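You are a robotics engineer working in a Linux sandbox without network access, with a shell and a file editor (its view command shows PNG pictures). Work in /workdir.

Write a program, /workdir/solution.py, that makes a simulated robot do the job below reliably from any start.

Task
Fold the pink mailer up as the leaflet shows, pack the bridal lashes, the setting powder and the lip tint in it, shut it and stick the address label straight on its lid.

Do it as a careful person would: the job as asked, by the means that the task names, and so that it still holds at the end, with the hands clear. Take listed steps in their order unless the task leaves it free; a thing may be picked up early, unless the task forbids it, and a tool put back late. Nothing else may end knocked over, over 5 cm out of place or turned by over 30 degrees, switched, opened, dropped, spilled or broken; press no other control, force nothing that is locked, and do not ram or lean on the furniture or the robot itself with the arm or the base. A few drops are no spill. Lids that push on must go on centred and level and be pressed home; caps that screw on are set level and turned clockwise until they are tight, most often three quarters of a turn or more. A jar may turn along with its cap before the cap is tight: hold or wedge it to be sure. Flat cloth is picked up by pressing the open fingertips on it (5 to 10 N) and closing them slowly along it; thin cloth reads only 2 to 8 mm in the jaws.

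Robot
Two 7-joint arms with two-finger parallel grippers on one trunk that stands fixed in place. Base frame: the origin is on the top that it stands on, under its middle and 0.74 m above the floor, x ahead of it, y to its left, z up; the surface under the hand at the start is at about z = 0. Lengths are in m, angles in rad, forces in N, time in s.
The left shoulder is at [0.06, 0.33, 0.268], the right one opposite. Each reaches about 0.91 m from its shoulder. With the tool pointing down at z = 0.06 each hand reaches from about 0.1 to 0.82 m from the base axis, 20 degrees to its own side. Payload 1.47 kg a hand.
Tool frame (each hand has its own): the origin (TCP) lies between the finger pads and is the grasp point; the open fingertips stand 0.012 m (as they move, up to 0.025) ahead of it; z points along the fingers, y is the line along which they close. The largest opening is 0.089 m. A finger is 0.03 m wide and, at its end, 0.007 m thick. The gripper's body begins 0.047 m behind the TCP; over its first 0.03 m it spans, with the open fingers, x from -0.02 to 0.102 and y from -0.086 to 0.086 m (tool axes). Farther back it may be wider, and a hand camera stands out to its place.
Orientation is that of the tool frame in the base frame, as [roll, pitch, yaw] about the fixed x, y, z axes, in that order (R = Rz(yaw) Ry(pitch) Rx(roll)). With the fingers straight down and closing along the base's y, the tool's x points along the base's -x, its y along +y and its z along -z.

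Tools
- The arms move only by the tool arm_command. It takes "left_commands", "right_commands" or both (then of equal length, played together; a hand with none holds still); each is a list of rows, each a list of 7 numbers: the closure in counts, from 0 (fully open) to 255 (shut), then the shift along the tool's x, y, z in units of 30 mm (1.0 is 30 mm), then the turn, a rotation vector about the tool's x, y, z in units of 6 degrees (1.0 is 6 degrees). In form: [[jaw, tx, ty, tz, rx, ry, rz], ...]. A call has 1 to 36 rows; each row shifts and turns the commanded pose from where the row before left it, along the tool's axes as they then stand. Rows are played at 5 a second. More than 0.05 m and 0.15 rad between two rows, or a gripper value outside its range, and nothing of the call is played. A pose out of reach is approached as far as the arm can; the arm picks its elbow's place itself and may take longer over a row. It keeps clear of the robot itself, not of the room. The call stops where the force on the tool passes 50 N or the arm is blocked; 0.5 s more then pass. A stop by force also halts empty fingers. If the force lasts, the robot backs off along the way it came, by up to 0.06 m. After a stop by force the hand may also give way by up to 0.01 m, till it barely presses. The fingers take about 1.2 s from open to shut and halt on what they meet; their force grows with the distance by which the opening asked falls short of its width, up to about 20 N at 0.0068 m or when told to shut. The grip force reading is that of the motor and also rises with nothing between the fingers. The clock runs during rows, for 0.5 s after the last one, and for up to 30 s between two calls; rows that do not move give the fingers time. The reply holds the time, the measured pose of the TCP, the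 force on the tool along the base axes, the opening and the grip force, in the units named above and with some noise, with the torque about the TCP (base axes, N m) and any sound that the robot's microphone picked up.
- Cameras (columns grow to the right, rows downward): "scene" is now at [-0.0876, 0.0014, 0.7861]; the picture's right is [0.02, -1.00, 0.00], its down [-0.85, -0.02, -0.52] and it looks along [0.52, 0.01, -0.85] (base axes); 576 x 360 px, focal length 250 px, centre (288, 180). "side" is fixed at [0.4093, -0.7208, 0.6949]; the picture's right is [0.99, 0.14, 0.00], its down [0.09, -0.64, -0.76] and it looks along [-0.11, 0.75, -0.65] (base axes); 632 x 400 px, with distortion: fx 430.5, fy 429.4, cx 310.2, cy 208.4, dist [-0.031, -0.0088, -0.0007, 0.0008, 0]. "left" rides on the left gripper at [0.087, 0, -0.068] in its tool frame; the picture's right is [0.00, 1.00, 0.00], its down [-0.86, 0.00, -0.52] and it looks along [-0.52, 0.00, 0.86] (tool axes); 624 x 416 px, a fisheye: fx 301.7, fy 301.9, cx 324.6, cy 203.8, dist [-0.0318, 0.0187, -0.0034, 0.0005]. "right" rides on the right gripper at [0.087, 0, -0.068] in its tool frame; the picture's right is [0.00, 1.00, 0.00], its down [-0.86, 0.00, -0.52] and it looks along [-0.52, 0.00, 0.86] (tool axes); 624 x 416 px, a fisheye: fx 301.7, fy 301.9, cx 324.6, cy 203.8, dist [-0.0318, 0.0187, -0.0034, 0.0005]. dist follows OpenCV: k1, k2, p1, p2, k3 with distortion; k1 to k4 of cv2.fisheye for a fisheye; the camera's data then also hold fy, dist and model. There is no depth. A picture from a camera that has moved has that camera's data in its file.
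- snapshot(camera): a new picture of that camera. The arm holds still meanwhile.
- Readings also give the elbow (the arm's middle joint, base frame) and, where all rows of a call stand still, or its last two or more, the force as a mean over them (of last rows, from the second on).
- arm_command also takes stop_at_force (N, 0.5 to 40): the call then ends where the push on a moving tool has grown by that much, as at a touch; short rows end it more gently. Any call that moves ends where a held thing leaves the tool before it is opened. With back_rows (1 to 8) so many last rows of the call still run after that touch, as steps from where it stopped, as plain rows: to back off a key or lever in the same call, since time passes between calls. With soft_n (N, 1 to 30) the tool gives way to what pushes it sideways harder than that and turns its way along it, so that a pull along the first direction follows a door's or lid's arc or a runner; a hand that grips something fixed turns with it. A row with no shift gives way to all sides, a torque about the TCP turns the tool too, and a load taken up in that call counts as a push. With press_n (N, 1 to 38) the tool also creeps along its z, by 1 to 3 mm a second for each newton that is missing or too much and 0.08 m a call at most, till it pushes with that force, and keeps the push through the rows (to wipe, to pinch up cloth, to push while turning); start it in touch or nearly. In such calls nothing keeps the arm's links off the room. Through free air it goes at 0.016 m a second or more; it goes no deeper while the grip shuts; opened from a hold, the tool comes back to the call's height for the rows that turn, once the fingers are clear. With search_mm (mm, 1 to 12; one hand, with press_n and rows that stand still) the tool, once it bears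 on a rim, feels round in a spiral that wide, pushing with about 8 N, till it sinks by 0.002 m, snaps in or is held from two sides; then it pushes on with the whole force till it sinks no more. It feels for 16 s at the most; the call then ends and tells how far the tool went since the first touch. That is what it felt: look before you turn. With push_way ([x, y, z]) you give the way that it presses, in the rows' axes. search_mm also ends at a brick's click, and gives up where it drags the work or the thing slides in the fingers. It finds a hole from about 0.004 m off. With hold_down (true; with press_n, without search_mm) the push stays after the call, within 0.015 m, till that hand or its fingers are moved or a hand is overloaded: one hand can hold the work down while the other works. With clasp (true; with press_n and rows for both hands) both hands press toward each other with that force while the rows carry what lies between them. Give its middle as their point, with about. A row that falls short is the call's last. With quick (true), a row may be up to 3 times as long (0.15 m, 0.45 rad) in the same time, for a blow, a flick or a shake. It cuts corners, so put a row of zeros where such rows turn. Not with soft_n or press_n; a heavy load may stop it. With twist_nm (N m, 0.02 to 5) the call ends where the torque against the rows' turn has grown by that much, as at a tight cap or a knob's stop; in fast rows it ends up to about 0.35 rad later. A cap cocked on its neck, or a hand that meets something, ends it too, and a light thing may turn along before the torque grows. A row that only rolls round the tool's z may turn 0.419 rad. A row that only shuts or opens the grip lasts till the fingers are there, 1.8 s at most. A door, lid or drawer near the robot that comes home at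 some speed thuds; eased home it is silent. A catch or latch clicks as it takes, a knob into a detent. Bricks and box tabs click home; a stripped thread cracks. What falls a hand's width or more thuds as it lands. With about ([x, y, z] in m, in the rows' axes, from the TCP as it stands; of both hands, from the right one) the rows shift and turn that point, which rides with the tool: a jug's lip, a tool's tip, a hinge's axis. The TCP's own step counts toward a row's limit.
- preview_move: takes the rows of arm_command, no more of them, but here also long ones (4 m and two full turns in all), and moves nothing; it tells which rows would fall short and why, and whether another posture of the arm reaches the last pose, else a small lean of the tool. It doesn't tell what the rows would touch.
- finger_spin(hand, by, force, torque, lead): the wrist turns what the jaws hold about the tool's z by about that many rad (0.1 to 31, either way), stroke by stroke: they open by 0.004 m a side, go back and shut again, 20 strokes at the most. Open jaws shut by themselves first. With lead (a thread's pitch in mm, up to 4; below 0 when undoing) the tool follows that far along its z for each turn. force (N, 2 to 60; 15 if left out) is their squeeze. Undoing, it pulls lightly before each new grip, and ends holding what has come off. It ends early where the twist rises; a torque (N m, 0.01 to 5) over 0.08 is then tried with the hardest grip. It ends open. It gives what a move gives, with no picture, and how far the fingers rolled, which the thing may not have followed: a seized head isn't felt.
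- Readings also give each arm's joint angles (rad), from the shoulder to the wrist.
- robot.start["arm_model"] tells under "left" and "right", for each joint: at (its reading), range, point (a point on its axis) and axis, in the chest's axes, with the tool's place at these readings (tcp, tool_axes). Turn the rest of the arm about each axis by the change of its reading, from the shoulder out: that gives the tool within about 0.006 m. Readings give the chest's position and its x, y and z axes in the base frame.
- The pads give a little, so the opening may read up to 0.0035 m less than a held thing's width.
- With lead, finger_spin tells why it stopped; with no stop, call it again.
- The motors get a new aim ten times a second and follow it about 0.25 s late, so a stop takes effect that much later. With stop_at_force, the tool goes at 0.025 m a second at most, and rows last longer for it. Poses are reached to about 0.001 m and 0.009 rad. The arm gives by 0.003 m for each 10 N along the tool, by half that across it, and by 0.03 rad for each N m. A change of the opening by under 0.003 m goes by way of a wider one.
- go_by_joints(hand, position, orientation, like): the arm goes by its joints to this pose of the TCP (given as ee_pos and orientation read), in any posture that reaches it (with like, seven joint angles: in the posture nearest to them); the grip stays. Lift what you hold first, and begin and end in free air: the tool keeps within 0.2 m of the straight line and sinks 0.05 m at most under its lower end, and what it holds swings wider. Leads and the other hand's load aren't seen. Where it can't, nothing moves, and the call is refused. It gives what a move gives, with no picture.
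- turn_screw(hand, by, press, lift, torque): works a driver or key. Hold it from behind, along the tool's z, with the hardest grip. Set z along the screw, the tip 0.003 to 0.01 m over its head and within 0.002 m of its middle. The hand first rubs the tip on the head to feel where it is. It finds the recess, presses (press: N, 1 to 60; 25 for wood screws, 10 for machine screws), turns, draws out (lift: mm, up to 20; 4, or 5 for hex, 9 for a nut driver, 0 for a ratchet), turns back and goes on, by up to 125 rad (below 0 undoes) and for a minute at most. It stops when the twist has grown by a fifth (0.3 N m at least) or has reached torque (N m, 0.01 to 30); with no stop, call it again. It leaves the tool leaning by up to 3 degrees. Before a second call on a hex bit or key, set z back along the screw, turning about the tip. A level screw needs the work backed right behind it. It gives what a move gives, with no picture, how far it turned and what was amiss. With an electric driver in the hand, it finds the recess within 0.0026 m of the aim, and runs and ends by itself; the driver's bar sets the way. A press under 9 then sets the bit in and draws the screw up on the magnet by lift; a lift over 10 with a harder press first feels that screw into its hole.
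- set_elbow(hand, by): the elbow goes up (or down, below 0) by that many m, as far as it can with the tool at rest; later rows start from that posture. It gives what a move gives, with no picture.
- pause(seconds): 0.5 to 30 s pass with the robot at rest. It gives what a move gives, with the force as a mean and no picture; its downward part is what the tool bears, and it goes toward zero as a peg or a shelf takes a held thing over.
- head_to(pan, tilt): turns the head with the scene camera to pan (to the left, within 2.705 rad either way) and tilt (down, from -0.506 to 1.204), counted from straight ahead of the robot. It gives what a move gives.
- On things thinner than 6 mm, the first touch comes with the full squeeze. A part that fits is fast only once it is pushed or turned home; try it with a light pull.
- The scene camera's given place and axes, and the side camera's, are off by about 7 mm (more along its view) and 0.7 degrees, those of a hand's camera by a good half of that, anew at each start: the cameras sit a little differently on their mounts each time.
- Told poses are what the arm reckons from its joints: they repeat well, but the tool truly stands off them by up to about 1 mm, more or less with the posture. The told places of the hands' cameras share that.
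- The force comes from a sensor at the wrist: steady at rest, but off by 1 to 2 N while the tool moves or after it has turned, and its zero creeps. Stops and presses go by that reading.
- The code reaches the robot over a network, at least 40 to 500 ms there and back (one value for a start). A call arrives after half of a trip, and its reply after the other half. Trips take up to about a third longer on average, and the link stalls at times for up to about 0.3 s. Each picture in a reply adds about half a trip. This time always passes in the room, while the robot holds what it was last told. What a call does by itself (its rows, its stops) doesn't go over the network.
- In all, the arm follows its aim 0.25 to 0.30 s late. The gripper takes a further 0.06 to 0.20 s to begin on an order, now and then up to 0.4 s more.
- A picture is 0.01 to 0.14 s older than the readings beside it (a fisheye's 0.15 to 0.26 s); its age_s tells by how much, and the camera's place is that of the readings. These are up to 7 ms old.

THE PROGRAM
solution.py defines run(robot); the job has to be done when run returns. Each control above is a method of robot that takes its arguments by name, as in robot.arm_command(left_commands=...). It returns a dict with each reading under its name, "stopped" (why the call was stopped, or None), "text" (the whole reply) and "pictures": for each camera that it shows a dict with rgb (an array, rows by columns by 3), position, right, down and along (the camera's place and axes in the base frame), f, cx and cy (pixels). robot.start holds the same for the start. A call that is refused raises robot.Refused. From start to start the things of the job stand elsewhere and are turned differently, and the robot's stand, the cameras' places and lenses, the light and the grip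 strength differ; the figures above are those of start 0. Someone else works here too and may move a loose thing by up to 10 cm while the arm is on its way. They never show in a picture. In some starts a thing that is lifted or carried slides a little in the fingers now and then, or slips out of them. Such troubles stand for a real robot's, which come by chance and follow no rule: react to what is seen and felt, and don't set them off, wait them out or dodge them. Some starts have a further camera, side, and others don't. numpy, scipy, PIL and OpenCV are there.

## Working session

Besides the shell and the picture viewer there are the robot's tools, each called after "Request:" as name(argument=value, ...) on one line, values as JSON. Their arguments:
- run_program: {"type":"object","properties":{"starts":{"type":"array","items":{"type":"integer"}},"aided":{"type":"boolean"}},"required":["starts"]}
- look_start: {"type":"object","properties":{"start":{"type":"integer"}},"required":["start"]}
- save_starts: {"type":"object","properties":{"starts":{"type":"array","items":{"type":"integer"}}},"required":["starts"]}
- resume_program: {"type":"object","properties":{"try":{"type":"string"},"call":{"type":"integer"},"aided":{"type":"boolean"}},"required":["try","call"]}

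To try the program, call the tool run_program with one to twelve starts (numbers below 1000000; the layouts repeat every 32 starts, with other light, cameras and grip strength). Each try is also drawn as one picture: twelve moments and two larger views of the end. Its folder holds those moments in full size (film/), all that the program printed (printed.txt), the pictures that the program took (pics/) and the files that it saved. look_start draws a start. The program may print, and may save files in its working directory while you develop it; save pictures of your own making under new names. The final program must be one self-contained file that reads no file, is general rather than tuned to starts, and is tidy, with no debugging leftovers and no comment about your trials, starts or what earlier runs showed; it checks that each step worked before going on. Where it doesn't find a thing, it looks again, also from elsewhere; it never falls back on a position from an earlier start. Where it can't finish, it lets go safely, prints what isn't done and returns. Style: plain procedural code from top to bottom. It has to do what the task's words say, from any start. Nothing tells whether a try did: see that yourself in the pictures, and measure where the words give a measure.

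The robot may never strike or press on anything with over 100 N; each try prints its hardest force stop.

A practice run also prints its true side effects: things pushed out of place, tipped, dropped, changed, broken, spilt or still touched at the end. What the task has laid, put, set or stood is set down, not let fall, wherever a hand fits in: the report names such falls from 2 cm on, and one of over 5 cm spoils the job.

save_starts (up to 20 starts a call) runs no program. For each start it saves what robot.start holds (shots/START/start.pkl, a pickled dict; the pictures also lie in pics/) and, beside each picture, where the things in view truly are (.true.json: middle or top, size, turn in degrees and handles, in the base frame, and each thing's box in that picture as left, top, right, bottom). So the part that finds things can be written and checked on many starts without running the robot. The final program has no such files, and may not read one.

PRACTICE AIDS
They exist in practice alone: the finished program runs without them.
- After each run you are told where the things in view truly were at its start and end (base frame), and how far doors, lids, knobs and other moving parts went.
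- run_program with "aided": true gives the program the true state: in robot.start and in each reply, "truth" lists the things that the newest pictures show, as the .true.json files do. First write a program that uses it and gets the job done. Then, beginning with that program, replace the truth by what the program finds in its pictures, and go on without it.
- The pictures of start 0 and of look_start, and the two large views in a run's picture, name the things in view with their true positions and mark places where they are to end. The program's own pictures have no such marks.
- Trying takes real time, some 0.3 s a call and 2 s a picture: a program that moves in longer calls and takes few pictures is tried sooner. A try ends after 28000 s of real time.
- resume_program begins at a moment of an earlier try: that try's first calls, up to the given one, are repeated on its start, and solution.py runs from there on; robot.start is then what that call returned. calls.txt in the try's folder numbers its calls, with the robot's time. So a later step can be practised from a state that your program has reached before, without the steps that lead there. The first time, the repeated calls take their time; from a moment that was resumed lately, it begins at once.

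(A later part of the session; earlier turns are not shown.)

```bash
cd /workdir; cat dev/see.py
```

```text
# ---------------------------------------------------------------- the mailer's shape

def panel(parent, hinge, axis, corners, mirror=False):
    """A panel of the flat blank: the panel it hangs on, its crease, and its outline on three layers of the card."""
    corners = np.array(corners + [(-x, y) for x, y in corners[::-1]] * mirror, float)
    edge = np.vstack([np.linspace(a, b, int(np.linalg.norm(b - a) // 28) + 1, endpoint=False)
                      for a, b in zip(corners, np.roll(corners, -1, 0))])
    return parent, np.r_[hinge, 1.5], np.r_[axis, 0], np.array([np.c_[edge, np.full(len(edge), z)] for z in (0.2, 1.5, 2.8)])


def blank():
    panels = {'base': panel(None, (0, 51.5), (-1, 0), [(93.3, -51.5), (93.3, 51.5)], True),
              'front': panel('base', (0, -51.5), (-1, 0), [(90, -51.5), (90, -120.3), (10, -120.3), (5, -112)], True),
              'back': panel('base', (0, 51.5), (1, 0), [(90, 51.5), (90, 120.4)], True),
              'lid': panel('back', (0, 120.4), (1, 0), [(82, 120.4), (82, 220.1)], True),
              'tuck': panel('lid', (0, 220.1), (1, 0), [(77, 220.1), (77, 262), (70.5, 275.5), (57, 282)], True)}
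    for name, parent, corners in (('wing', 'lid', [(82, 122), (120, 141), (141, 165), (141, 192), (82, 212)]),
                                  ('front ear', 'front', [(90, -55.5), (135.5, -55.5), (135.5, -101), (111, -117), (90, -117)]),
                                  ('back ear', 'back', [(90, 55.5), (135.5, 55.5), (135.5, 101), (111, 117), (90, 117)]),
                                  ('outer', 'base', [(93.3, -53), (162.3, -53), (162.3, 53), (93.3, 53)]),
                                  ('top', 'outer', [(162.3, -50), (169.3, -50), (169.3, 50), (162.3, 50)]),
                                  ('inner', 'top', [(169.3, -49.2), (236.4, -46.1), (236.4, 46.1), (169.3, 49.2)])):
        for side in SIDES:
            panels[name, side] = panel(parent if parent in panels else (parent, side), (side * corners[0][0], 0), (0, -side),
                                       [(side * x, y) for x, y in corners])
    return panels


PANELS = blank()


def folded(state):
    """Each panel's outline in the mailer's frame, with the creases bent as the state says."""
    frames, outlines = {None: (np.eye(3), np.zeros(3))}, {}
    for name, (parent, hinge, axis, outline) in PANELS.items():
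        axes, origin = frames[parent]
        bent = axes @ turn(axis, state.get(name, 0))
        frames[name] = bent, origin + (axes - bent) @ hinge
        outlines[name] = outline @ bent.T + frames[name][1]
    return outlines


# ---------------------------------------------------------------- seeing

def view_of(camera, picture):
    """A picture with its redness, blueness and brightness against the table's green, and how pink each pixel is."""
    logs = np.log(cv2.GaussianBlur(picture['rgb'].astype(np.float32), (0, 0), 0.7) + 8)
    red, blue, light = logs[..., 0] - logs[..., 1], logs[..., 2] - logs[..., 1], logs[..., 1]
    if camera not in S['table']:
        greenish = (light > 4.3) & (np.maximum(red, blue) < 0.04) & (red + blue < -0.12)
        counts, reds, blues = np.histogram2d(red[greenish], blue[greenish], 100, [(-0.4, 0.1)] * 2)
        peak = np.unravel_index(cv2.GaussianBlur(counts, (0, 0), 2).argmax(), counts.shape)
        S['table'][camera] = float(reds[peak[0]]), float(blues[peak[1]]), float(np.percentile(light[greenish], 70))
    red, blue, light = (layer - table for layer, table in zip((red, blue, light), S['table'][camera]))
    pinkness = np.minimum(red / 0.44, (red + 2 * blue) / 0.74)
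    ground = (light > -1.45) & ((pinkness < 0.14) | (blue < 0.02) & (red < 0.26))
    known = cv2.morphologyEx(np.uint8(ground | (pinkness > 0.7) & (light + red > -1.3)), cv2.MORPH_OPEN, np.ones((2, 2)))
    known = cv2.morphologyEx(known, cv2.MORPH_CLOSE, np.ones((7, 7)))
    if camera in HANDS:
        known[int(picture['cy'] + 0.55 * picture['f']):] = 0
    return dict(picture, camera=camera, red=red, blue=blue, light=light, known=np.float32(known),
                pink=np.clip((pinkness - 0.25) / 0.5, 0, 1), green=(light > -1.45) & (np.hypot(red, blue) < 0.08))


def camera_pose(view, state):
    """A view's place and axes. The state holds how far each camera sits off what is told."""
    error = np.array([state.get((view['camera'], k), 0) for k in range(6)])
    axes = np.array([view['right'], view['down'], view['along']]).T
    return 1000 * np.array(view['position']) + axes @ error[:3], axes @ turn(error[3:], 0.2)


def project(view, points, state=M):
    """The pixels of points of the base frame."""
    place, axes = camera_pose(view, state)
    seen = (points - place) @ axes
    if view.get('model') == 'fisheye':
        radius = np.hypot(seen[..., 0], seen[..., 1]) + 1e-9
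        angle = np.arctan2(radius, seen[..., 2])
        scale = angle * np.polyval([*view['dist'][::-1], 1], angle ** 2) / radius
    else:
        scale = 1 / np.maximum(seen[..., 2], 1)
    return seen[..., :2] * scale[..., None] * (view['f'], view.get('fy', view['f'])) + (view['cx'], view['cy'])


def cast(view, pixels, height):
    """Where the rays of pixels meet a level plane."""
    place, axes = camera_pose(view, M)
    flat = (pixels - np.array([view['cx'], view['cy']], float)) / (view['f'], view.get('fy', view['f']))
    if view.get('model') == 'fisheye':
        flat = cv2.fisheye.undistortPoints(flat[None], np.eye(3), np.array(view['dist'], float))[0]
    rays = np.c_[flat, np.ones(len(flat))] @ axes.T
    return place + rays * (height - place[2]) / np.minimum(rays[:, 2:], -0.05)


def from_above(view, layer, centre, reach, cell):
    """A layer of a view as a square map of the level plane about a point: x along its columns, y along its rows."""
    steps = np.arange(-reach, reach + cell / 2, cell)
    pixels = project(view, np.stack(np.meshgrid(steps, steps, 0.0), -1)[:, :, 0] + centre).astype(np.float32)
    return cv2.remap(np.float32(layer), pixels, None, cv2.INTER_LINEAR)


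def silhouette(view, state):
    outlines = [layer for outline in folded(state).values() for layer in outline]
    pixels = project(view, np.vstack(outlines) @ turn('z', state['yaw']).T + (state['x'], state['y'], 0), state)
    image = np.zeros(2 * np.array(view['pink'].shape), np.uint8)
    for polygon in np.split(np.int32(np.clip(pixels, -2000, 2000) * 32 + 8.5), np.cumsum([len(o) for o in outlines])[:-1]):
        cv2.fillPoly(image, [polygon], 255, cv2.LINE_8, 4)
    return cv2.resize(image, None, fx=0.5, fy=0.5, interpolation=cv2.INTER_AREA) / np.float32(255)


def misfit(view, state, blur):
    wrong = (silhouette(view, state) - view['pink']) * view['known']
    return cv2.GaussianBlur(cv2.resize(wrong, None, fx=1 / blur, fy=1 / blur, interpolation=cv2.INTER_AREA), (0, 0), 1).ravel()


def fit(views, doubts, blurs=(16, 8, 4, 2)):
    """Adjusts the doubted entries of M, each with its likely error, till the mailer's outline matches the views."""
    keys, firmness = list(doubts), 1 / np.array(list(doubts.values()), float) ** 2
    prior = np.array([M[key] for key in keys])
    for blur in blurs:
        for _ in range(8):
            normal, pull = np.diag(firmness), firmness * (prior - [M[key] for key in keys])
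            for view in views:
                wrong = misfit(view, M, blur)
                slopes = np.zeros((len(keys), len(wrong)), np.float32)
                for k, key in enumerate(keys):
                    if key[0] not in S['table'] or key[0] == view['camera']:
                        more, less = (misfit(view, {**M, key: M[key] + step * blur}, blur) for step in (0.35, -0.35))
                        slopes[k] = (more - less) / (0.7 * blur)
                weighed = slopes * (blur ** 3 / 4 / (1 + 40 / blur * wrong ** 2))
                normal, pull = normal + weighed @ slopes.T, pull - weighed @ wrong
            change = np.clip(np.linalg.solve(normal, pull), -1.5 * blur, 1.5 * blur)
            for key, by in zip(keys, change):
                M[key] += by
            if abs(change).max() < 0.3 * blur:
                break


def find_blank(view):
    """Sets the flat blank's place from one wide view."""
    centre, cell = np.array([220.0, 0, 3]), 6
    evidence = from_above(view, (2 * view['pink'] - 1) * view['known'], centre, 600, cell)
    matches = []
    for yaw in range(-180, 180, 5):
        shape = np.zeros((105, 105), np.float32)
        for outline in folded({}).values():
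            cv2.fillPoly(shape, [np.int32((outline[0] @ turn('z', yaw).T)[:, :2] / cell + 52.5)], 1)
        _, score, _, corner = cv2.minMaxLoc(cv2.matchTemplate(evidence, 2 * shape - cv2.dilate(shape, np.ones((7, 7))), cv2.TM_CCORR))
        matches.append((score / shape.sum(), *(centre[:2] - 600 + cell * (np.array(corner) + 52)), yaw))
    score, M['x'], M['y'], M['yaw'] = max(matches)
    return score


def colour_of(view, name, slack):
    red, blue, light = view['red'], view['blue'], view['light']
    return np.uint8({POWDER: (light < 1.2 * slack - 0.6) & (red > 0) & (red < 0.42 + slack / 2) & (blue < 0.3),
                     LASHES: (red < slack / 3 - 0.12) & (blue > -0.05) & (blue < 0.24),
                     TINT: (red > 0.15) & (blue > 0.3 - slack / 3) & (blue > 0.8 * red),
                     LABEL: (light > -0.1 - slack) & (red + blue > 0.1) & (red > -0.05) & (red < 0.29)}[name])


def shows(view, name, centre):
    return from_above(view, colour_of(view, name, 0.15), centre, SIZE[name][1] / 2, 2).mean() > 0.25


def patches(view, name, top):
    """Each patch with a thing's colour and about its size, as points of the plane of its top."""
    for slack in (-0.25, 0, 0.25):
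        coloured = cv2.morphologyEx(colour_of(view, name, slack), cv2.MORPH_CLOSE, np.ones((3, 3)))
        for contour in cv2.findContours(coloured, cv2.RETR_LIST, cv2.CHAIN_APPROX_NONE)[0]:
            if cv2.contourArea(contour, oriented=True) > -60:
                continue
            rim = cast(view, contour[:, 0], top)
            if 40 < np.ptp(rim, axis=0).max() < 150:
                filled = from_above(view, cv2.drawContours(0 * coloured, [contour], 0, 1, -1), rim.mean(0), 80, 1) > 0.5
                smooth = cv2.morphologyEx(np.uint8(filled), cv2.MORPH_OPEN, cv2.getStructuringElement(cv2.MORPH_ELLIPSE, (15, 15)))
                if smooth.any():
                    yield rim.mean(0) + np.pad(np.argwhere(smooth.T) - 80, ((0, 0), (0, 1)))


def sightings(view, name, top):
    """The likeness, top centre and yaw of each patch that may be the thing. A label has its feeder to its left."""
    for points in patches(view, name, top):
        centre, sides, yaw = cv2.minAreaRect(np.float32(points[:, :2]))
        centre, yaw = np.r_[centre, top], yaw + 90 * (sides[0] < sides[1])
        wrong = np.r_[np.sort(sides)[::-1] - SIZE[name][:2], 60 * (1 - len(points) / np.prod(sides))]
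        sight = 1000 * np.array(view['position']) - centre
        likeness = np.exp(-wrong @ wrong / (90 if name == LABEL else 250)) * sight[2] / np.linalg.norm(sight)
        if name == LABEL:
            slate = (view['light'] < -0.25) & (view['blue'] > 0.05) & (view['blue'] < 0.28) & (view['red'] < 0.25)
            backing, yaw = max((from_above(view, slate, centre + 60 * heading(way + 90), 24, 4).mean(), way) for way in (yaw, yaw + 180))
            likeness *= backing
        if likeness > 0.15:
            yield likeness, centre, yaw


def find(views, name, top, near=None):
    """The top centre and yaw of a thing as the views back them best, or None."""
    seen = [sighting for view in views for sighting in sightings(view, name, top)]
    backing = [sum(other[0] * np.exp(-np.linalg.norm(other[1] - centre) / 15) for other in seen)
               * (1 if near is None else np.exp(-np.sum((centre - near)[:2] ** 2) / 250 ** 2)) for _, centre, _ in seen]
    return seen[np.argmax(backing)][1:] if max(backing, default=0) > 0.3 else None


def look(*cameras):
    wait(0.5)
    return [view_of(camera, S['robot'].snapshot(camera=camera)['pictures'][camera]) for camera in cameras]


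def bareness(views):
    """The share of the mailer's silhouette that isn't pink."""
    covered = [cv2.erode(silhouette(view, M), np.ones((4, 4))) * view['known'] for view in views]
    return sum((part * (1 - view['pink'])).sum() for part, view in zip(covered, views)) / (sum(part.sum() for part in covered) + 1)


def locate(*creases):
    """Looks where the mailer lies now and how far the named creases are bent; searches wider if it isn't as expected."""
    views, before = look(*HANDS, 'scene'), dict(M)
    if S['packed'] and M['lid'] < 80:
        stack = to_base([(x, y, z) for x in (-56, 56) for y in (-28, 36) for z in (3, 74)])
        for view in views:
            cv2.fillConvexPoly(view['known'], cv2.convexHull(np.int32(project(view, stack))), 0)

    def wrongness(change):
        return sum((misfit(view, {**M, **change}, 4) ** 2).sum() for view in views)

    def try_out(changes):
        fit(views, {'x': 60, 'y': 60, 'yaw': 20}, (16, 8))
        best = min(changes, key=wrongness)
        if wrongness(best) < 0.8 * wrongness({}):
            M.update(best)

    for shift in [None, 0 * UP] + [70 * heading(way) for way in range(0, 360, 60)]:
        if shift is not None:
            M.clear()
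            M.update(before, x=before['x'] + shift[0], y=before['y'] + shift[1])
            creases = list(dict.fromkeys(['back', 'lid', *creases]))
            try_out([{'base': base, 'back': back, 'lid': lid} for back in range(0, 91, 10) for lid in (-25, 0) for base in (0, back)])
        for crease in creases:
            try_out([{crease: angle} for angle in range(-70 * (crease == 'lid'), 111, 10)])
        fit(views, {'x': 30, 'y': 30, 'yaw': 15, **{crease: 15 for crease in [*creases] + ['base'] * bool(M['base'])}}, (8, 4, 2))
        if bareness(views) < 0.045:
            return
    M.clear()
    M.update(before)
    raise Failed('the mailer does not look as it should')
```

```bash
cd /workdir; cat dev/room.py
```

```text
# ---------------------------------------------------------------- the room on the table

def park(hand, y=None):
    """Takes a hand high up beside the mailer, with its camera on it."""
    y = M['y'] if y is None else y
    position = np.array([np.clip(M['x'], 270, 400), y + 250 * LEFTWARD[hand], 260])
    if np.linalg.norm(position - S['aim'][hand][0]) > 45:
        travel({hand: (position, tool(bearing(position - (M['x'], y, 0))), OPEN)})
        straighten(hand)


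def review(*creases):
    """Parks the free hands and finds the mailer again."""
    for hand in HANDS:
        if hand != S['carrier']:
            park(hand)
    if S['reviewed'] is not S['reply']:
        locate(*creases)
        S['reviewed'] = S['reply']


def look_from(*stands, middle=0):
    """Views of both hands from mirrored stands (x, y, z, azimuth, pitch)."""
    views = []
    for x, y, z, azimuth, pitch in stands:
        travel({hand: (np.array([x, middle + side * y, z], float), tool(side * azimuth, pitch), OPEN) for hand, side in zip(HANDS, SIDES)})
        views += look(*HANDS)
    return views


def search(names, views):
    """Finds things in the views, and looks from more places while one is missing."""
    for stand in ((320, 360, 250, 0, 15), (230, 560, 250, 25, 10), (250, 170, 220, -30, 0), (130, 570, 220, 70, 10), (400, 470, 220, 60, 5), None):
        missing = []
        for name in names:
            found = find(views, name, TOP[name], S['things'][TINT][0] if name == POWDER and TINT in S['things'] else None)
            if found:
                S['things'][name] = found
            else:
                missing.append(name)
        if not missing:
            return
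        if stand:
            views += look_from(stand)
    raise Failed(f'the {missing[0]} was not found')


def survey():
    """Finds everything, learns how the cameras sit from the flat blank, and maps the free room."""
    views = look_from((320, 360, 250, 0, 15), (230, 560, 250, 25, 10))
    scene = look('scene')
    expect(find_blank(scene[0]) > 0.6, 'the flat mailer was not found')
    near = look_from((290, 150, 200, -25, 5), (310, 250, 260, 85, 0), middle=M['y']) + scene
    fit(near + views[:2], {'x': 30, 'y': 30, 'yaw': 10, **{(camera, k): (4 if k < 3 else 2) * (1 if camera in HANDS else 2)
                                                           for camera in S['table'] for k in range(6)}})
    expect(bareness(near) < 0.03, 'the mailer did not lie still')
    views += near
    search((LABEL, LASHES, TINT, POWDER), views)
    map_room(views)


def map_room(views):
    """Notes where the table ends, and how far each place above it is from the nearest obstacle."""
    x, y, z = np.meshgrid(*(np.arange(low, high + 1, 10.0) for low, high in zip(ROOM_CORNER, (1100, 800, 400))), indexing='ij', sparse=True)

    def outside(name, back, length, width):
        centre, yaw = S['things'][name]
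        local = (x - centre[0] + 1j * (y - centre[1])) * np.exp(-1j * np.radians(yaw))
        return np.maximum(abs(local.real) - length / 2, abs(local.imag - back) - width / 2)

    tray, feeder = outside(TINT, 0, 160, 260), outside(LABEL, 50, 120, 140)
    robot = (np.hypot(x, y) < 52) & (z < 65) | (abs(y) < 25) & (x > -30 - z / 8) & (x < np.where(z < 125, 75, 55 - z / 8))
    robot |= np.hypot(x - 60, abs(y) - 330) < np.where(z < 180, 64, 115)
    votes = sum(from_above(view, view['green'] | (silhouette(view, M) > 0), (300, 0, 0), 800, 10).T for view in views)
    taken = ndimage.binary_opening(votes < 1.3, np.ones((4, 4)))[..., None] & ~ndimage.binary_dilation(robot[..., :1], iterations=2)
    taken &= np.minimum(tray, feeder) > 20
    far = x[(x > 330) & (taken[:, abs(y.ravel()) < 200].mean(1, keepdims=True) > 0.15) | (x > 600)].min() - 5
    if heading(M['yaw'])[1] < 0:
        # The mailer's lid points to the leaflet, which leans away from it.
        height, S['edge'] = np.maximum(55 * taken, np.minimum(28 * np.cumsum(taken & (x > far), 0), 270)), np.inf
    else:
        height, S['edge'] = 55 * (taken & (x < far - 10)), far
    solid = (z < height) | (tray < 4) & (z < 25) | (feeder < 4) & (z < 85) | robot & (z > 15)
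    S['room'] = ndimage.distance_transform_edt(~solid, 10) - 5


def placed(points, places):
    """Points of the mailer's frame in the base frame, for many places (x, y, yaw) of the mailer."""
    flat = (points @ [1, 1j, 0]) * np.exp(1j * np.radians(places[..., 2:])) + places[..., :1] + 1j * places[..., 1:2]
    return np.stack(np.broadcast_arrays(flat.real, flat.imag, points[:, 2]), -1)


def hand_margin(hand, where, places, gripping=False):
    """How much reach, wrist turn and room a hand has to spare in a pose that rides with the mailer."""
    wrists = placed(to_mailer([wrist(where)]), places)[..., 0, :]
    out = wrists - SHOULDER[hand]
    distance, way = np.linalg.norm(out, axis=-1), bearing(out) - places[..., 2] + M['yaw']
    twist = LEFTWARD[hand] * (twist_and_lean(hand, where)[0] - way)
    twist = twist if gripping else 17 + wrap(twist - 17)
    dip = np.radians(np.interp(distance, (300, 500, 660), (65, 56, 37))) - np.arcsin(out[..., 2] / distance)
    forearm = np.stack([np.cos(dip) * np.cos(np.radians(way)), np.cos(dip) * np.sin(np.radians(way)), -np.sin(dip)], -1) @ where[1][:, :2]
    last_joint = abs(twist + wrap(LEFTWARD[hand] * bearing(forearm) - twist))
    dodge = np.linalg.norm(forearm, axis=-1) * np.sin(np.radians(np.clip(last_joint - 175, -90, 90)))
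    turning = np.interp(twist, (-360, -163, -155, 160, 192, 197, 360), (-400, 0, 14, 14, 4, 0, -400))
    room = (clearance(placed(to_mailer(balls(where)), places)) - HAND_BALLS[:, 3]).min(-1)
    return np.minimum.reduce([spare_reach(hand, wrists), turning, 13 - 45 * dodge, room])


def table_margin(points, places):
    return S['edge'] - placed(np.array([(x, y, 0) for x, y in points]), places)[..., 0].max(-1)


def card_margin(bends, places):
    return np.min([clearance(placed(outline[1], places)).min(-1) for outline in folded({**M, **bends}).values()], axis=0) - 5


def way_to_room(grips, needs, pressed=((0, -15),), bends=(), facing=None):
    """The places by which the gripping hands can slide the mailer to the nearest one with room for the next step.

    There the hands can take the needed poses, the pressed points are over the table, and the card can bend.
    """
    start, facing = mailer_place(), facing or squared(M['yaw'])
    spans = (24, 22, 12 if abs(wrap(M['yaw'] - facing)) < 60 else 36)
    places = start + np.stack(np.meshgrid(*(np.arange(-n, n + 1) for n in spans), indexing='ij'), -1) * (10, 10, 5)
    passing = np.minimum.reduce([card_margin({}, places), table_margin([(0, 20)], places)]
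                                + [hand_margin(hand, where, places, True) for hand, where in grips.items()])
    askew = abs(wrap(places[..., 2] - facing))
    margin = np.minimum.reduce([passing, table_margin(pressed, places), 5 * (55 - askew)]
                               + [card_margin(bend, places) for bend in bends]
                               + [hand_margin(hand, where, places) for hand in needs for where in needs[hand]])
    toll, cost = 1 + np.minimum(passing - 8, 0) ** 2 / 4, np.full(margin.shape, 1e6)
    cost[spans] = 0
    strides = np.linalg.norm(np.indices((3, 3, 3)) - 1, axis=0)
    for _ in range(2 * max(spans)):
        cost = np.minimum(cost, ndimage.grey_erosion(cost, structure=-strides, mode='nearest') + toll)
    worth = np.minimum(margin, 12) - (askew / 22) ** 2 - np.maximum(cost, cost[passing > 8].min(initial=1e6)) / 8
    cells = [np.array(np.unravel_index(worth.argmax(), cost.shape))]
    if margin[spans] > min(margin[tuple(cells[0])] - 3, 6):
        return []
    cost = np.pad(cost, 1, constant_values=1e6)
    while tuple(cells[-1]) != spans:
        around = cost[tuple(slice(k, k + 3) for k in cells[-1])] + strides
        cells.append(cells[-1] - 1 + np.unravel_index(around.argmin(), around.shape))
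    return [places[tuple(cell)] for cell in cells[::-1]]


def slide(hands, path):
    move({hand: [(placed(to_mailer([position]), place)[0], turn('z', place[2] - M['yaw']) @ axes) for place in path]
          for hand, (position, axes) in S['aim'].items() if hand in hands})
    M['x'], M['y'], M['yaw'] = path[-1]


def make_room(needs, *more, **options):
    """Slides the mailer in the carrier's grip to where the poses, listed by the side of their hand, have room."""
    hand = S['carrier']
    needs = {hand_on(side): needs.get(side, []) for side in SIDES}
    if M['front'] > 45:
        needs[partner(hand)].append(front_grip(-side_of(hand)))
    path = way_to_room({hand: S['aim'][hand]}, needs, *more, **options)
    if path:
        park(partner(hand), (min if hand == 'left' else max)(place[1] for place in path))
        slide([hand], path)
        check_grip()
        review()
```

```bash
cd /workdir; cat dev/fold.py
```

```text
# ---------------------------------------------------------------- holding the mailer

def outward(side, pitch=0, lean=0):
    """Tool axes with the camera toward a side; the hand leans toward the mailer's front."""
    return tool(90 - 90 * side, pitch, lean * side)


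def check_grip():
    expect(1.5 < opening(S['carrier']) < 10, 'the card is not in the fingers')


def let_go(hand, gap=40, back=45):
    grip = S['aim'][hand]
    move({hand: [(*grip, gap), shifted(grip, -back * grip[1][:, 2])]})
    settle(hand)


def release():
    hand, S['carrier'] = S['carrier'], None
    if hand:
        let_go(hand, 24 if S['packed'] else 40)


def front_grip(side, offset=0, pitch=-20):
    return at(FRONT_CREASE + (offset * side, 0, 38), outward(side, pitch))


def grip_front(side, *manner):
    """Makes the hand on that side the carrier: it pinches the front wall."""
    hand = hand_on(side)
    if S['carrier'] != hand:
        release()
        review('front')
        upright = front_grip(side, *manner)
        grip = swung(swung(upright, FRONT_CREASE, 'x', M['base']), BACK_CREASE, 'x', -M['base'])
        travel({hand: (*shifted(grip, -50 * grip[1][:, 2]), 24 if S['packed'] else 66)})
        S['carrier'] = hand
        move({hand: [grip, (*grip, 0), upright]})
        check_grip()
        M.update(front=90, base=0)


# ---------------------------------------------------------------- folding

def raise_flap(worker, crease, length, rest, angles, lean):
    """Folds a flap over till it sets. Under a flat one the two fingers work their way one after the other."""
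    out, side, gap, rise = np.sign(crease[1]), side_of(worker), 44, 8
    half, level = gap / 2 + 2.3, np.zeros(3)

    def behind(angle, lap, inset=0, pitch=0, roll=0, yaw=0):
        axes = tool(-90, out * pitch) @ turn('z', out * side * yaw) @ turn('x', side * roll)
        edge = (0, out * (length - inset + half * np.sin(np.radians(abs(yaw)))), -1.5)
        spot = (16 * out, 0, ahead(gap) - lap + half * np.tan(np.radians(roll)))
        return at(crease + turn('x', out * angle) @ edge + level, axes, spot)

    if rest > 15:
        travel({worker: (*behind(rest, 16, -5), gap)})
        hold(partner(worker), (0, -3 * out, 0))
    else:
        beside = behind(0, 0, -5, yaw=3)
        travel({worker: (*shifted(beside, 5 * UP), gap)})
        nudge(worker, -11 * UP, step=2, stop_at_force=5)
        level[2] = pose(worker)[0][2] - beside[0][2] + 0.4
        expect(abs(level[2]) < 3, 'the fingers did not meet the table beside the flap')
        hold(partner(worker), (0, -3 * out, 0))
        move({worker: [behind(0, 0, -1, yaw=3)]})
        roll, lifted = np.degrees(np.arcsin(rise / 2 / half)), np.degrees(rise / length)
        way = [behind(0, 0, yaw=3)] * 6 + [behind(0, 0, roll=roll * k / 4, yaw=3) for k in range(1, 5)]
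        way += [behind(0, 0, roll=roll, yaw=yaw) for yaw in (0, -3, -3)]
        way += [behind(lifted * (1 + k), rise, roll=roll * (1 - k), yaw=-3) for k in (0.5, 1)]
        way += [behind(angle, rise) for angle in np.linspace(2 * lifted, 35, 7)[1:]]
        move({worker: way}, press_n=7, push_way=[float(out), 0, 0])
        rest = 35
    way = [behind(a, max(10, 8 + (a - 35) / 6), 3 * (a < 45), lean * max(a - 35, 0) / 62) for a in (25, 35, 45, 60, 75, 90) if a > rest]
    way += [behind(a, 0, 17, lean) for a in angles]
    move({worker: way})
    wait(7)
    move({worker: way[-2::-1]})
    let_up(partner(worker))
    settle(worker)


def raise_front(side):
    review('front')
    travel({hand_on(side): (*at((55 * side, 22, 6), tool(-90)), 0)})
    raise_flap(hand_on(-side), FRONT_CREASE - (45 * side, 0, 0), 68.8, M['front'], (105, 120, 132, 142), 25)
    M['front'] = 80
    review('front')
    expect(M['front'] > 70, 'the front wall does not stand')


def raise_tuck(side):
    """Stands the tuck flap up as a handle."""
    travel({hand_on(-side): (*at((-60 * side, 140, 6), tool(-90, -12)), 0)})
    raise_flap(hand_on(side), np.array([28 * side, 220.1, 1.5]), 61.9, M['tuck'], (105, 118), 12)
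    M['tuck'] = 68
    review('tuck')
    expect(M['tuck'] > 50, 'the tuck flap does not stand')


def lift_lid(side):
    """Draws the blank out by its tuck flap. Lifting the lid creases the back wall, and lifting the base as well starts the front wall."""
    lifter, holder = hand_on(side), hand_on(-side)

    def on_front(y):
        return at((-55 * side, y, 6), tool(-90))

    def raised(back, base=0):
        attitude = turn('x', -14)
        root = FRONT_CREASE + turn('x', base) @ ((20 * side, 103, 0) + turn('x', back) @ (0, 168.6, 0))
        return at(root + attitude @ (0, 0, 30), attitude @ outward(side, -15))

    review('back', 'tuck')
    if M['back'] > 22:
        return
    if M['tuck'] < 50:
        raise_tuck(side)
    travel({lifter: (*shifted(raised(0), -45 * raised(0)[1][:, 2]), 50)})
    S['carrier'] = lifter
    move({lifter: [raised(0), (*raised(0), 0)]})
    check_grip()
    M.update(tuck=76, back=0)
    make_room({side: [raised(50), raised(100)], -side: [on_front(-71)]}, bends=[{'back': 100, 'tuck': -24}])
    travel({holder: (*on_front(-58), 0)})
    hold(holder, (0, -2, 0))
    move({lifter: [raised(angle) for angle in range(10, 101, 10)]})
    wait(6)
    move({lifter: [raised(angle) for angle in (90, 80, 70, 58, 45)]})
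    let_up(holder, 14)
    move({holder: [shifted(on_front(-71), -2 * UP)]})
    hold(holder, (0, -2, 0))
    move({lifter: [raised(np.interp(base, (0, 60), (45, 32)), base) for base in range(10, 61, 10)]})
    wait(4)
    move({lifter: [raised(38, 45), raised(45, 25)]})
    let_up(holder, 60)
    move({lifter: [raised(45, 12), raised(45)]})
    M.update(front=25, back=45, tuck=31)
    check_grip()
    at_front = [at((45 * side, y, z), tool(-90, pitch)) for y, z, pitch in ((-136, 10, 0), (-105, 48, -10), (-70, 48, -22))]
    make_room({side: [*at_front, front_grip(side, 55, -5)], -side: [at((-55 * side, 22, 6), tool(-90))]})
    release()
    M['tuck'] = 15
    review('back', 'lid', 'tuck', 'front')
    expect(M['back'] > 22, 'the back wall is not creased')


def lever_back(side):
    """Creases the back wall by swinging the base up by its front wall."""
    lifter, holder = hand_on(side), hand_on(-side)

    def on_back():
        return at((-55 * side, 90, 7), outward(-side, 0, -5))

    def raised(*angles):
        return [swung(swung(S['aim'][lifter], FRONT_CREASE, 'x', 0.67 * angle), BACK_CREASE, 'x', -angle) for angle in angles]

    grip_front(side, 55, -5)
    make_room({side: raised(34, 68), -side: [on_back()]}, [(-55 * side, 70)], [{'back': 12}, {'back': 28}])
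    up, down, home = raised(11, 22, 33, 44, 55, 68), raised(58, 46, 34), raised(22, 10, 0)
    travel({holder: (*on_back(), 0)})
    hold(holder, push=27)
    move({lifter: up})
    wait(2)
    move({lifter: down})
    let_up(holder, 100)
    move({lifter: home})
    M['back'] = 27
    check_grip()
    review('back')
    expect(M['back'] > 18, 'the back wall is not creased')


def push_back(side):
    """Pushes the lid up by the root of its wing, then presses the creased back wall far over, so that it springs back to upright."""
    holder, worker = hand_on(-side), hand_on(side)

    def on_base(forward=0, above=0):
        return at((-70 * side, -28 - forward, 5 + above), tool(-90, -17), (16, 0, 25))

    def behind(x, radius, angle, lean, lap=0, above=0):
        axes = tool(90, -lean, side * np.interp(x, (0, 100), (0, 10)))
        position, axes = at(BACK_CREASE + (x * side, 0, above) + turn('x', angle) @ (0, radius, -1.5), axes, (-16, 0, 25 - lap))
        return position, axes @ turn('z', -90 * side * (lap > 0))

    def pushing():
        rest = min(M['back'], 68)
        way = [behind(104, 180, rest - 2 - rest ** 2 / 600, 8, 30)]
        way += [behind(104, 155, angle, np.interp(angle, (45, 60, 75, 90), (8, 10, 14, 22)), lap)
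                for angle, lap in zip(np.linspace(rest + 5, 90, 5), (30, 24, 20, 18, 18))]
        way += [behind(*p) for p in ((98, 128, 98, 22), (60, 115, 100, 22), (-10, 90, 100, 22))]
        return way + [behind(-55, *p) for p in ((69, 103, 22, 0, 13), (69, 116, 22, 0, 11), (69, 130, 24, 0, 7), (60, 143, 26), (58, 152, 27))]

    def leaving():
        return [behind(-55, 56, a, 26) for a in (152, 135, 115, 95, 65)] + [behind(-10, 90, 35, 24, 1), behind(20, 140, 28, 15, 1)]

    review('back', 'lid')
    if M['back'] > 79:
        return
    grip_front(side, 55, -5)
    make_room({side: pushing() + leaving(), -side: [on_base(), on_base(15, 40), on_base(50, 200)]}, [(-70 * side, -28), (-55 * side, -28)],
              [{'back': angle} for angle in (120, 148)])
    if M['back'] < 40:
        # The lid still outweighs the base, so the front wall stays in the grip till the base is held.
        move({worker: [swung(S['aim'][worker], FRONT_CREASE, 'x', 18)]})
    else:
        release()
        review('front', 'back')
    travel({holder: (*on_base(), 0)})
    hold(holder, (0, -3, 0))
    release()
    travel({worker: (*pushing()[0], 0)})
    free = force(worker)
    move({worker: pushing()[1:]})
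    expect((force(worker) - free)[2] > 5, 'the lid slipped off the fingers')
    let_up(holder, 12)
    play({holder: [on_base(15, 40), on_base(45, 140), on_base(50, 200)]})
    nudge(worker, mailer_axes() @ (0, 1, -12), step=5)
    for _ in range(5):
        if (force(worker) - free)[2] < 27:
            nudge(worker, -3 * UP, step=1.5)
    M.update({'front': 75, 'back': 86, 'lid': -25, ('back ear', 1): -24, ('back ear', -1): -24})
    park(holder)
    wait(5)
    move({worker: leaving()})
    settle(worker)
    review('front', 'back', 'lid', 'tuck')
    expect(M['back'] > 79, 'the back wall does not stand')


def behind_ear(side, wall, angle, reach=37, clear=0):
    """The pose that pushes the ear of the back (+1) or front (-1) wall to an angle. A wall that is still loose gives way."""
    sine, cosine = heading(angle)[1::-1]
    give = np.interp(angle, (0, 90, 170), (0, 0.6, 2)) * (wall > 0 and M['outer', -side] < 45)
    off = 1.5 + (5 if wall > 0 else 8) * abs(cosine) + clear
    point = (side * (90 + reach * cosine + off * max(0, sine)), wall * (51.5 - reach * sine + off * cosine + give),
             np.interp(angle, (30, 150), (28 if wall > 0 else 22, 17)))
    lean = np.interp(angle, (30, 150), (0, 25 if wall > 0 else -10))
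    return at(point, outward(side, np.interp(angle, (10, 70, 150), (-40 if wall > 0 else -25, -25, -15)), lean), (-16, 0, 25))


def ear_way(side, wall):
    start = ((-40, 64, 22), (-40, 33, 22), (-25, 35, 5)) if wall > 0 else ((0, 58, 20), (0, 37, 20))
    way = [behind_ear(side, wall, *p) for p in start] + [behind_ear(side, wall, a) for a in (0, 30, 60, 90, 120, 145, 160, 170)]
    return [shifted(way[1], 40 * side * heading(M['yaw'])) if wall > 0 else way[0]] + way[1:]


def fold_ears(side):
    worker = hand_on(side)
    make_room({side: ear_way(side, 1)[::2] + ear_way(side, -1)[::3]}, [(88 * side, -10), (0, -15)])
    travel({worker: (*ear_way(side, 1)[0], 0)})
    for wall, name in ((1, 'back ear'), (-1, 'front ear')):
        move({worker: ear_way(side, wall)})
        wait(4)
        move({worker: [behind_ear(side, wall, a) for a in (150, 120, 90, 60)] + [behind_ear(side, wall, 30, 70)]})
        M[name, side] = 90


def right_back_wall(side):
    """Pushes the back wall upright again by the lid's edge, since folding its ear leans it out."""
    def pushing():
        return [at((45 * side, y, z), tool(-90, 5), (16, 0, 25)) for y, z in ((225, 125), (200, 140), (170, 165), (120, 188), (70, 195))]

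    make_room({side: pushing()})
    way = pushing()
    travel({hand_on(side): (*way[0], 0)})
    move({hand_on(side): way})
    move({hand_on(side): way[:1:-1] + [shifted(way[1], 35 * UP)]})


def roll_side(side):
    """Tilts the mailer to get under a side flap, raises it and rolls it over the ears till its tab is at the slot."""
    holder, worker = hand_on(-side), hand_on(side)
    loose = M['outer', -side] < 45
    far = 236.4 if loose else 94.8
    tilt = np.degrees(np.arcsin(65 / (far + 93.3)))

    def tilted(share, lean):
        return swung(swung(grip, FRONT_CREASE, 'x', lean * loose), (-far * side, 0, 1.5), 'y', -side * tilt * share)

    def under(share, angle, clear=0):
        x, z, _ = (far + 93.3) * heading(tilt * share) + 143 * heading(angle)
        return at((side * (x - far + clear), -5, z), tool(-90, 0, -20 * side), (0, 13 * side, -10))

    def over(x, z, gap, lean):
        return (*at((side * x, -3, z), tool(-90, 0, -lean * side), (0, gap / 2 * side, ahead(gap))), gap)

    def wedge(z, span, gap=15):
        return over(94.8 - span, z, gap, -np.degrees((gap - span) / (71 - z)))

    make_room({side: [under(1, tilt - 4, 25), under(0, 55), over(55, 19, 40, 0), wedge(24, 5)]},
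              [(88 * side, -10), (0, -15), (-far * side, 0)])
    grip = S['aim'][holder]
    travel({worker: (*shifted(under(1, tilt - 4, 25), 70 * UP), 0)})
    move({holder: [tilted(0, 10), tilted(1, 10)]})
    check_grip()
    move({worker: [under(1, tilt - 4, 25), under(1, tilt - 4, 5)]})
    steps = ((1, tilt + 4, 10), (1, 30, 10), (0.67, 37, 10), (0.33, 45, 10), (0, 55, 10), (0, 65, 5), (0, 76, 0), (0, 88, 0))
    move({worker: [under(share, angle) for share, angle, _ in steps], holder: [tilted(share, lean) for share, _, lean in steps]})
    check_grip()
    move({worker: [over(*p) for p in ((90, 108, 15, 20), (78, 104, 30, 20), (66, 96, 40, 20), (59, 84, 40, 20), (58, 70, 40, 20),
                                      (57, 55, 40, 15), (56, 42, 40, 8), (55, 32, 40, 0), (55, 19, 40, 0))]
          + [wedge(*p) for p in ((19, 32, 32), (20, 24, 25), (22, 18, 20), (24, 12), (24, 12), (24, 12))]})
    move({worker: [wedge(*p) for p in ((26, 10), (27, 8), (27, 6), (24, 5), (18, 6), (17, 10), (18, 14))]}, step=1)
    let_go(worker, 30, 72)
    M.update({(name, side): 90 for name in ('outer', 'top', 'inner')})


def press_tab(side):
    worker = hand_on(side)
    move({worker: [(*at((88 * side, -5, 92), tool(-90)), 0), at((88 * side, -5, 77), tool(-90))]})
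    move({worker: [S['aim'][worker]] * 8}, press_n=14)
    let_up(worker)


def make_side(side):
    grip_front(-side)
    if M['front ear', side] < 45:
        fold_ears(side)
    if M['outer', -side] < 45:
        right_back_wall(side)
    S['clicked'] = False
    roll_side(side)
    press_tab(side)
    review('back', 'lid')
    expect(S['clicked'], 'the side wall did not click home')
```

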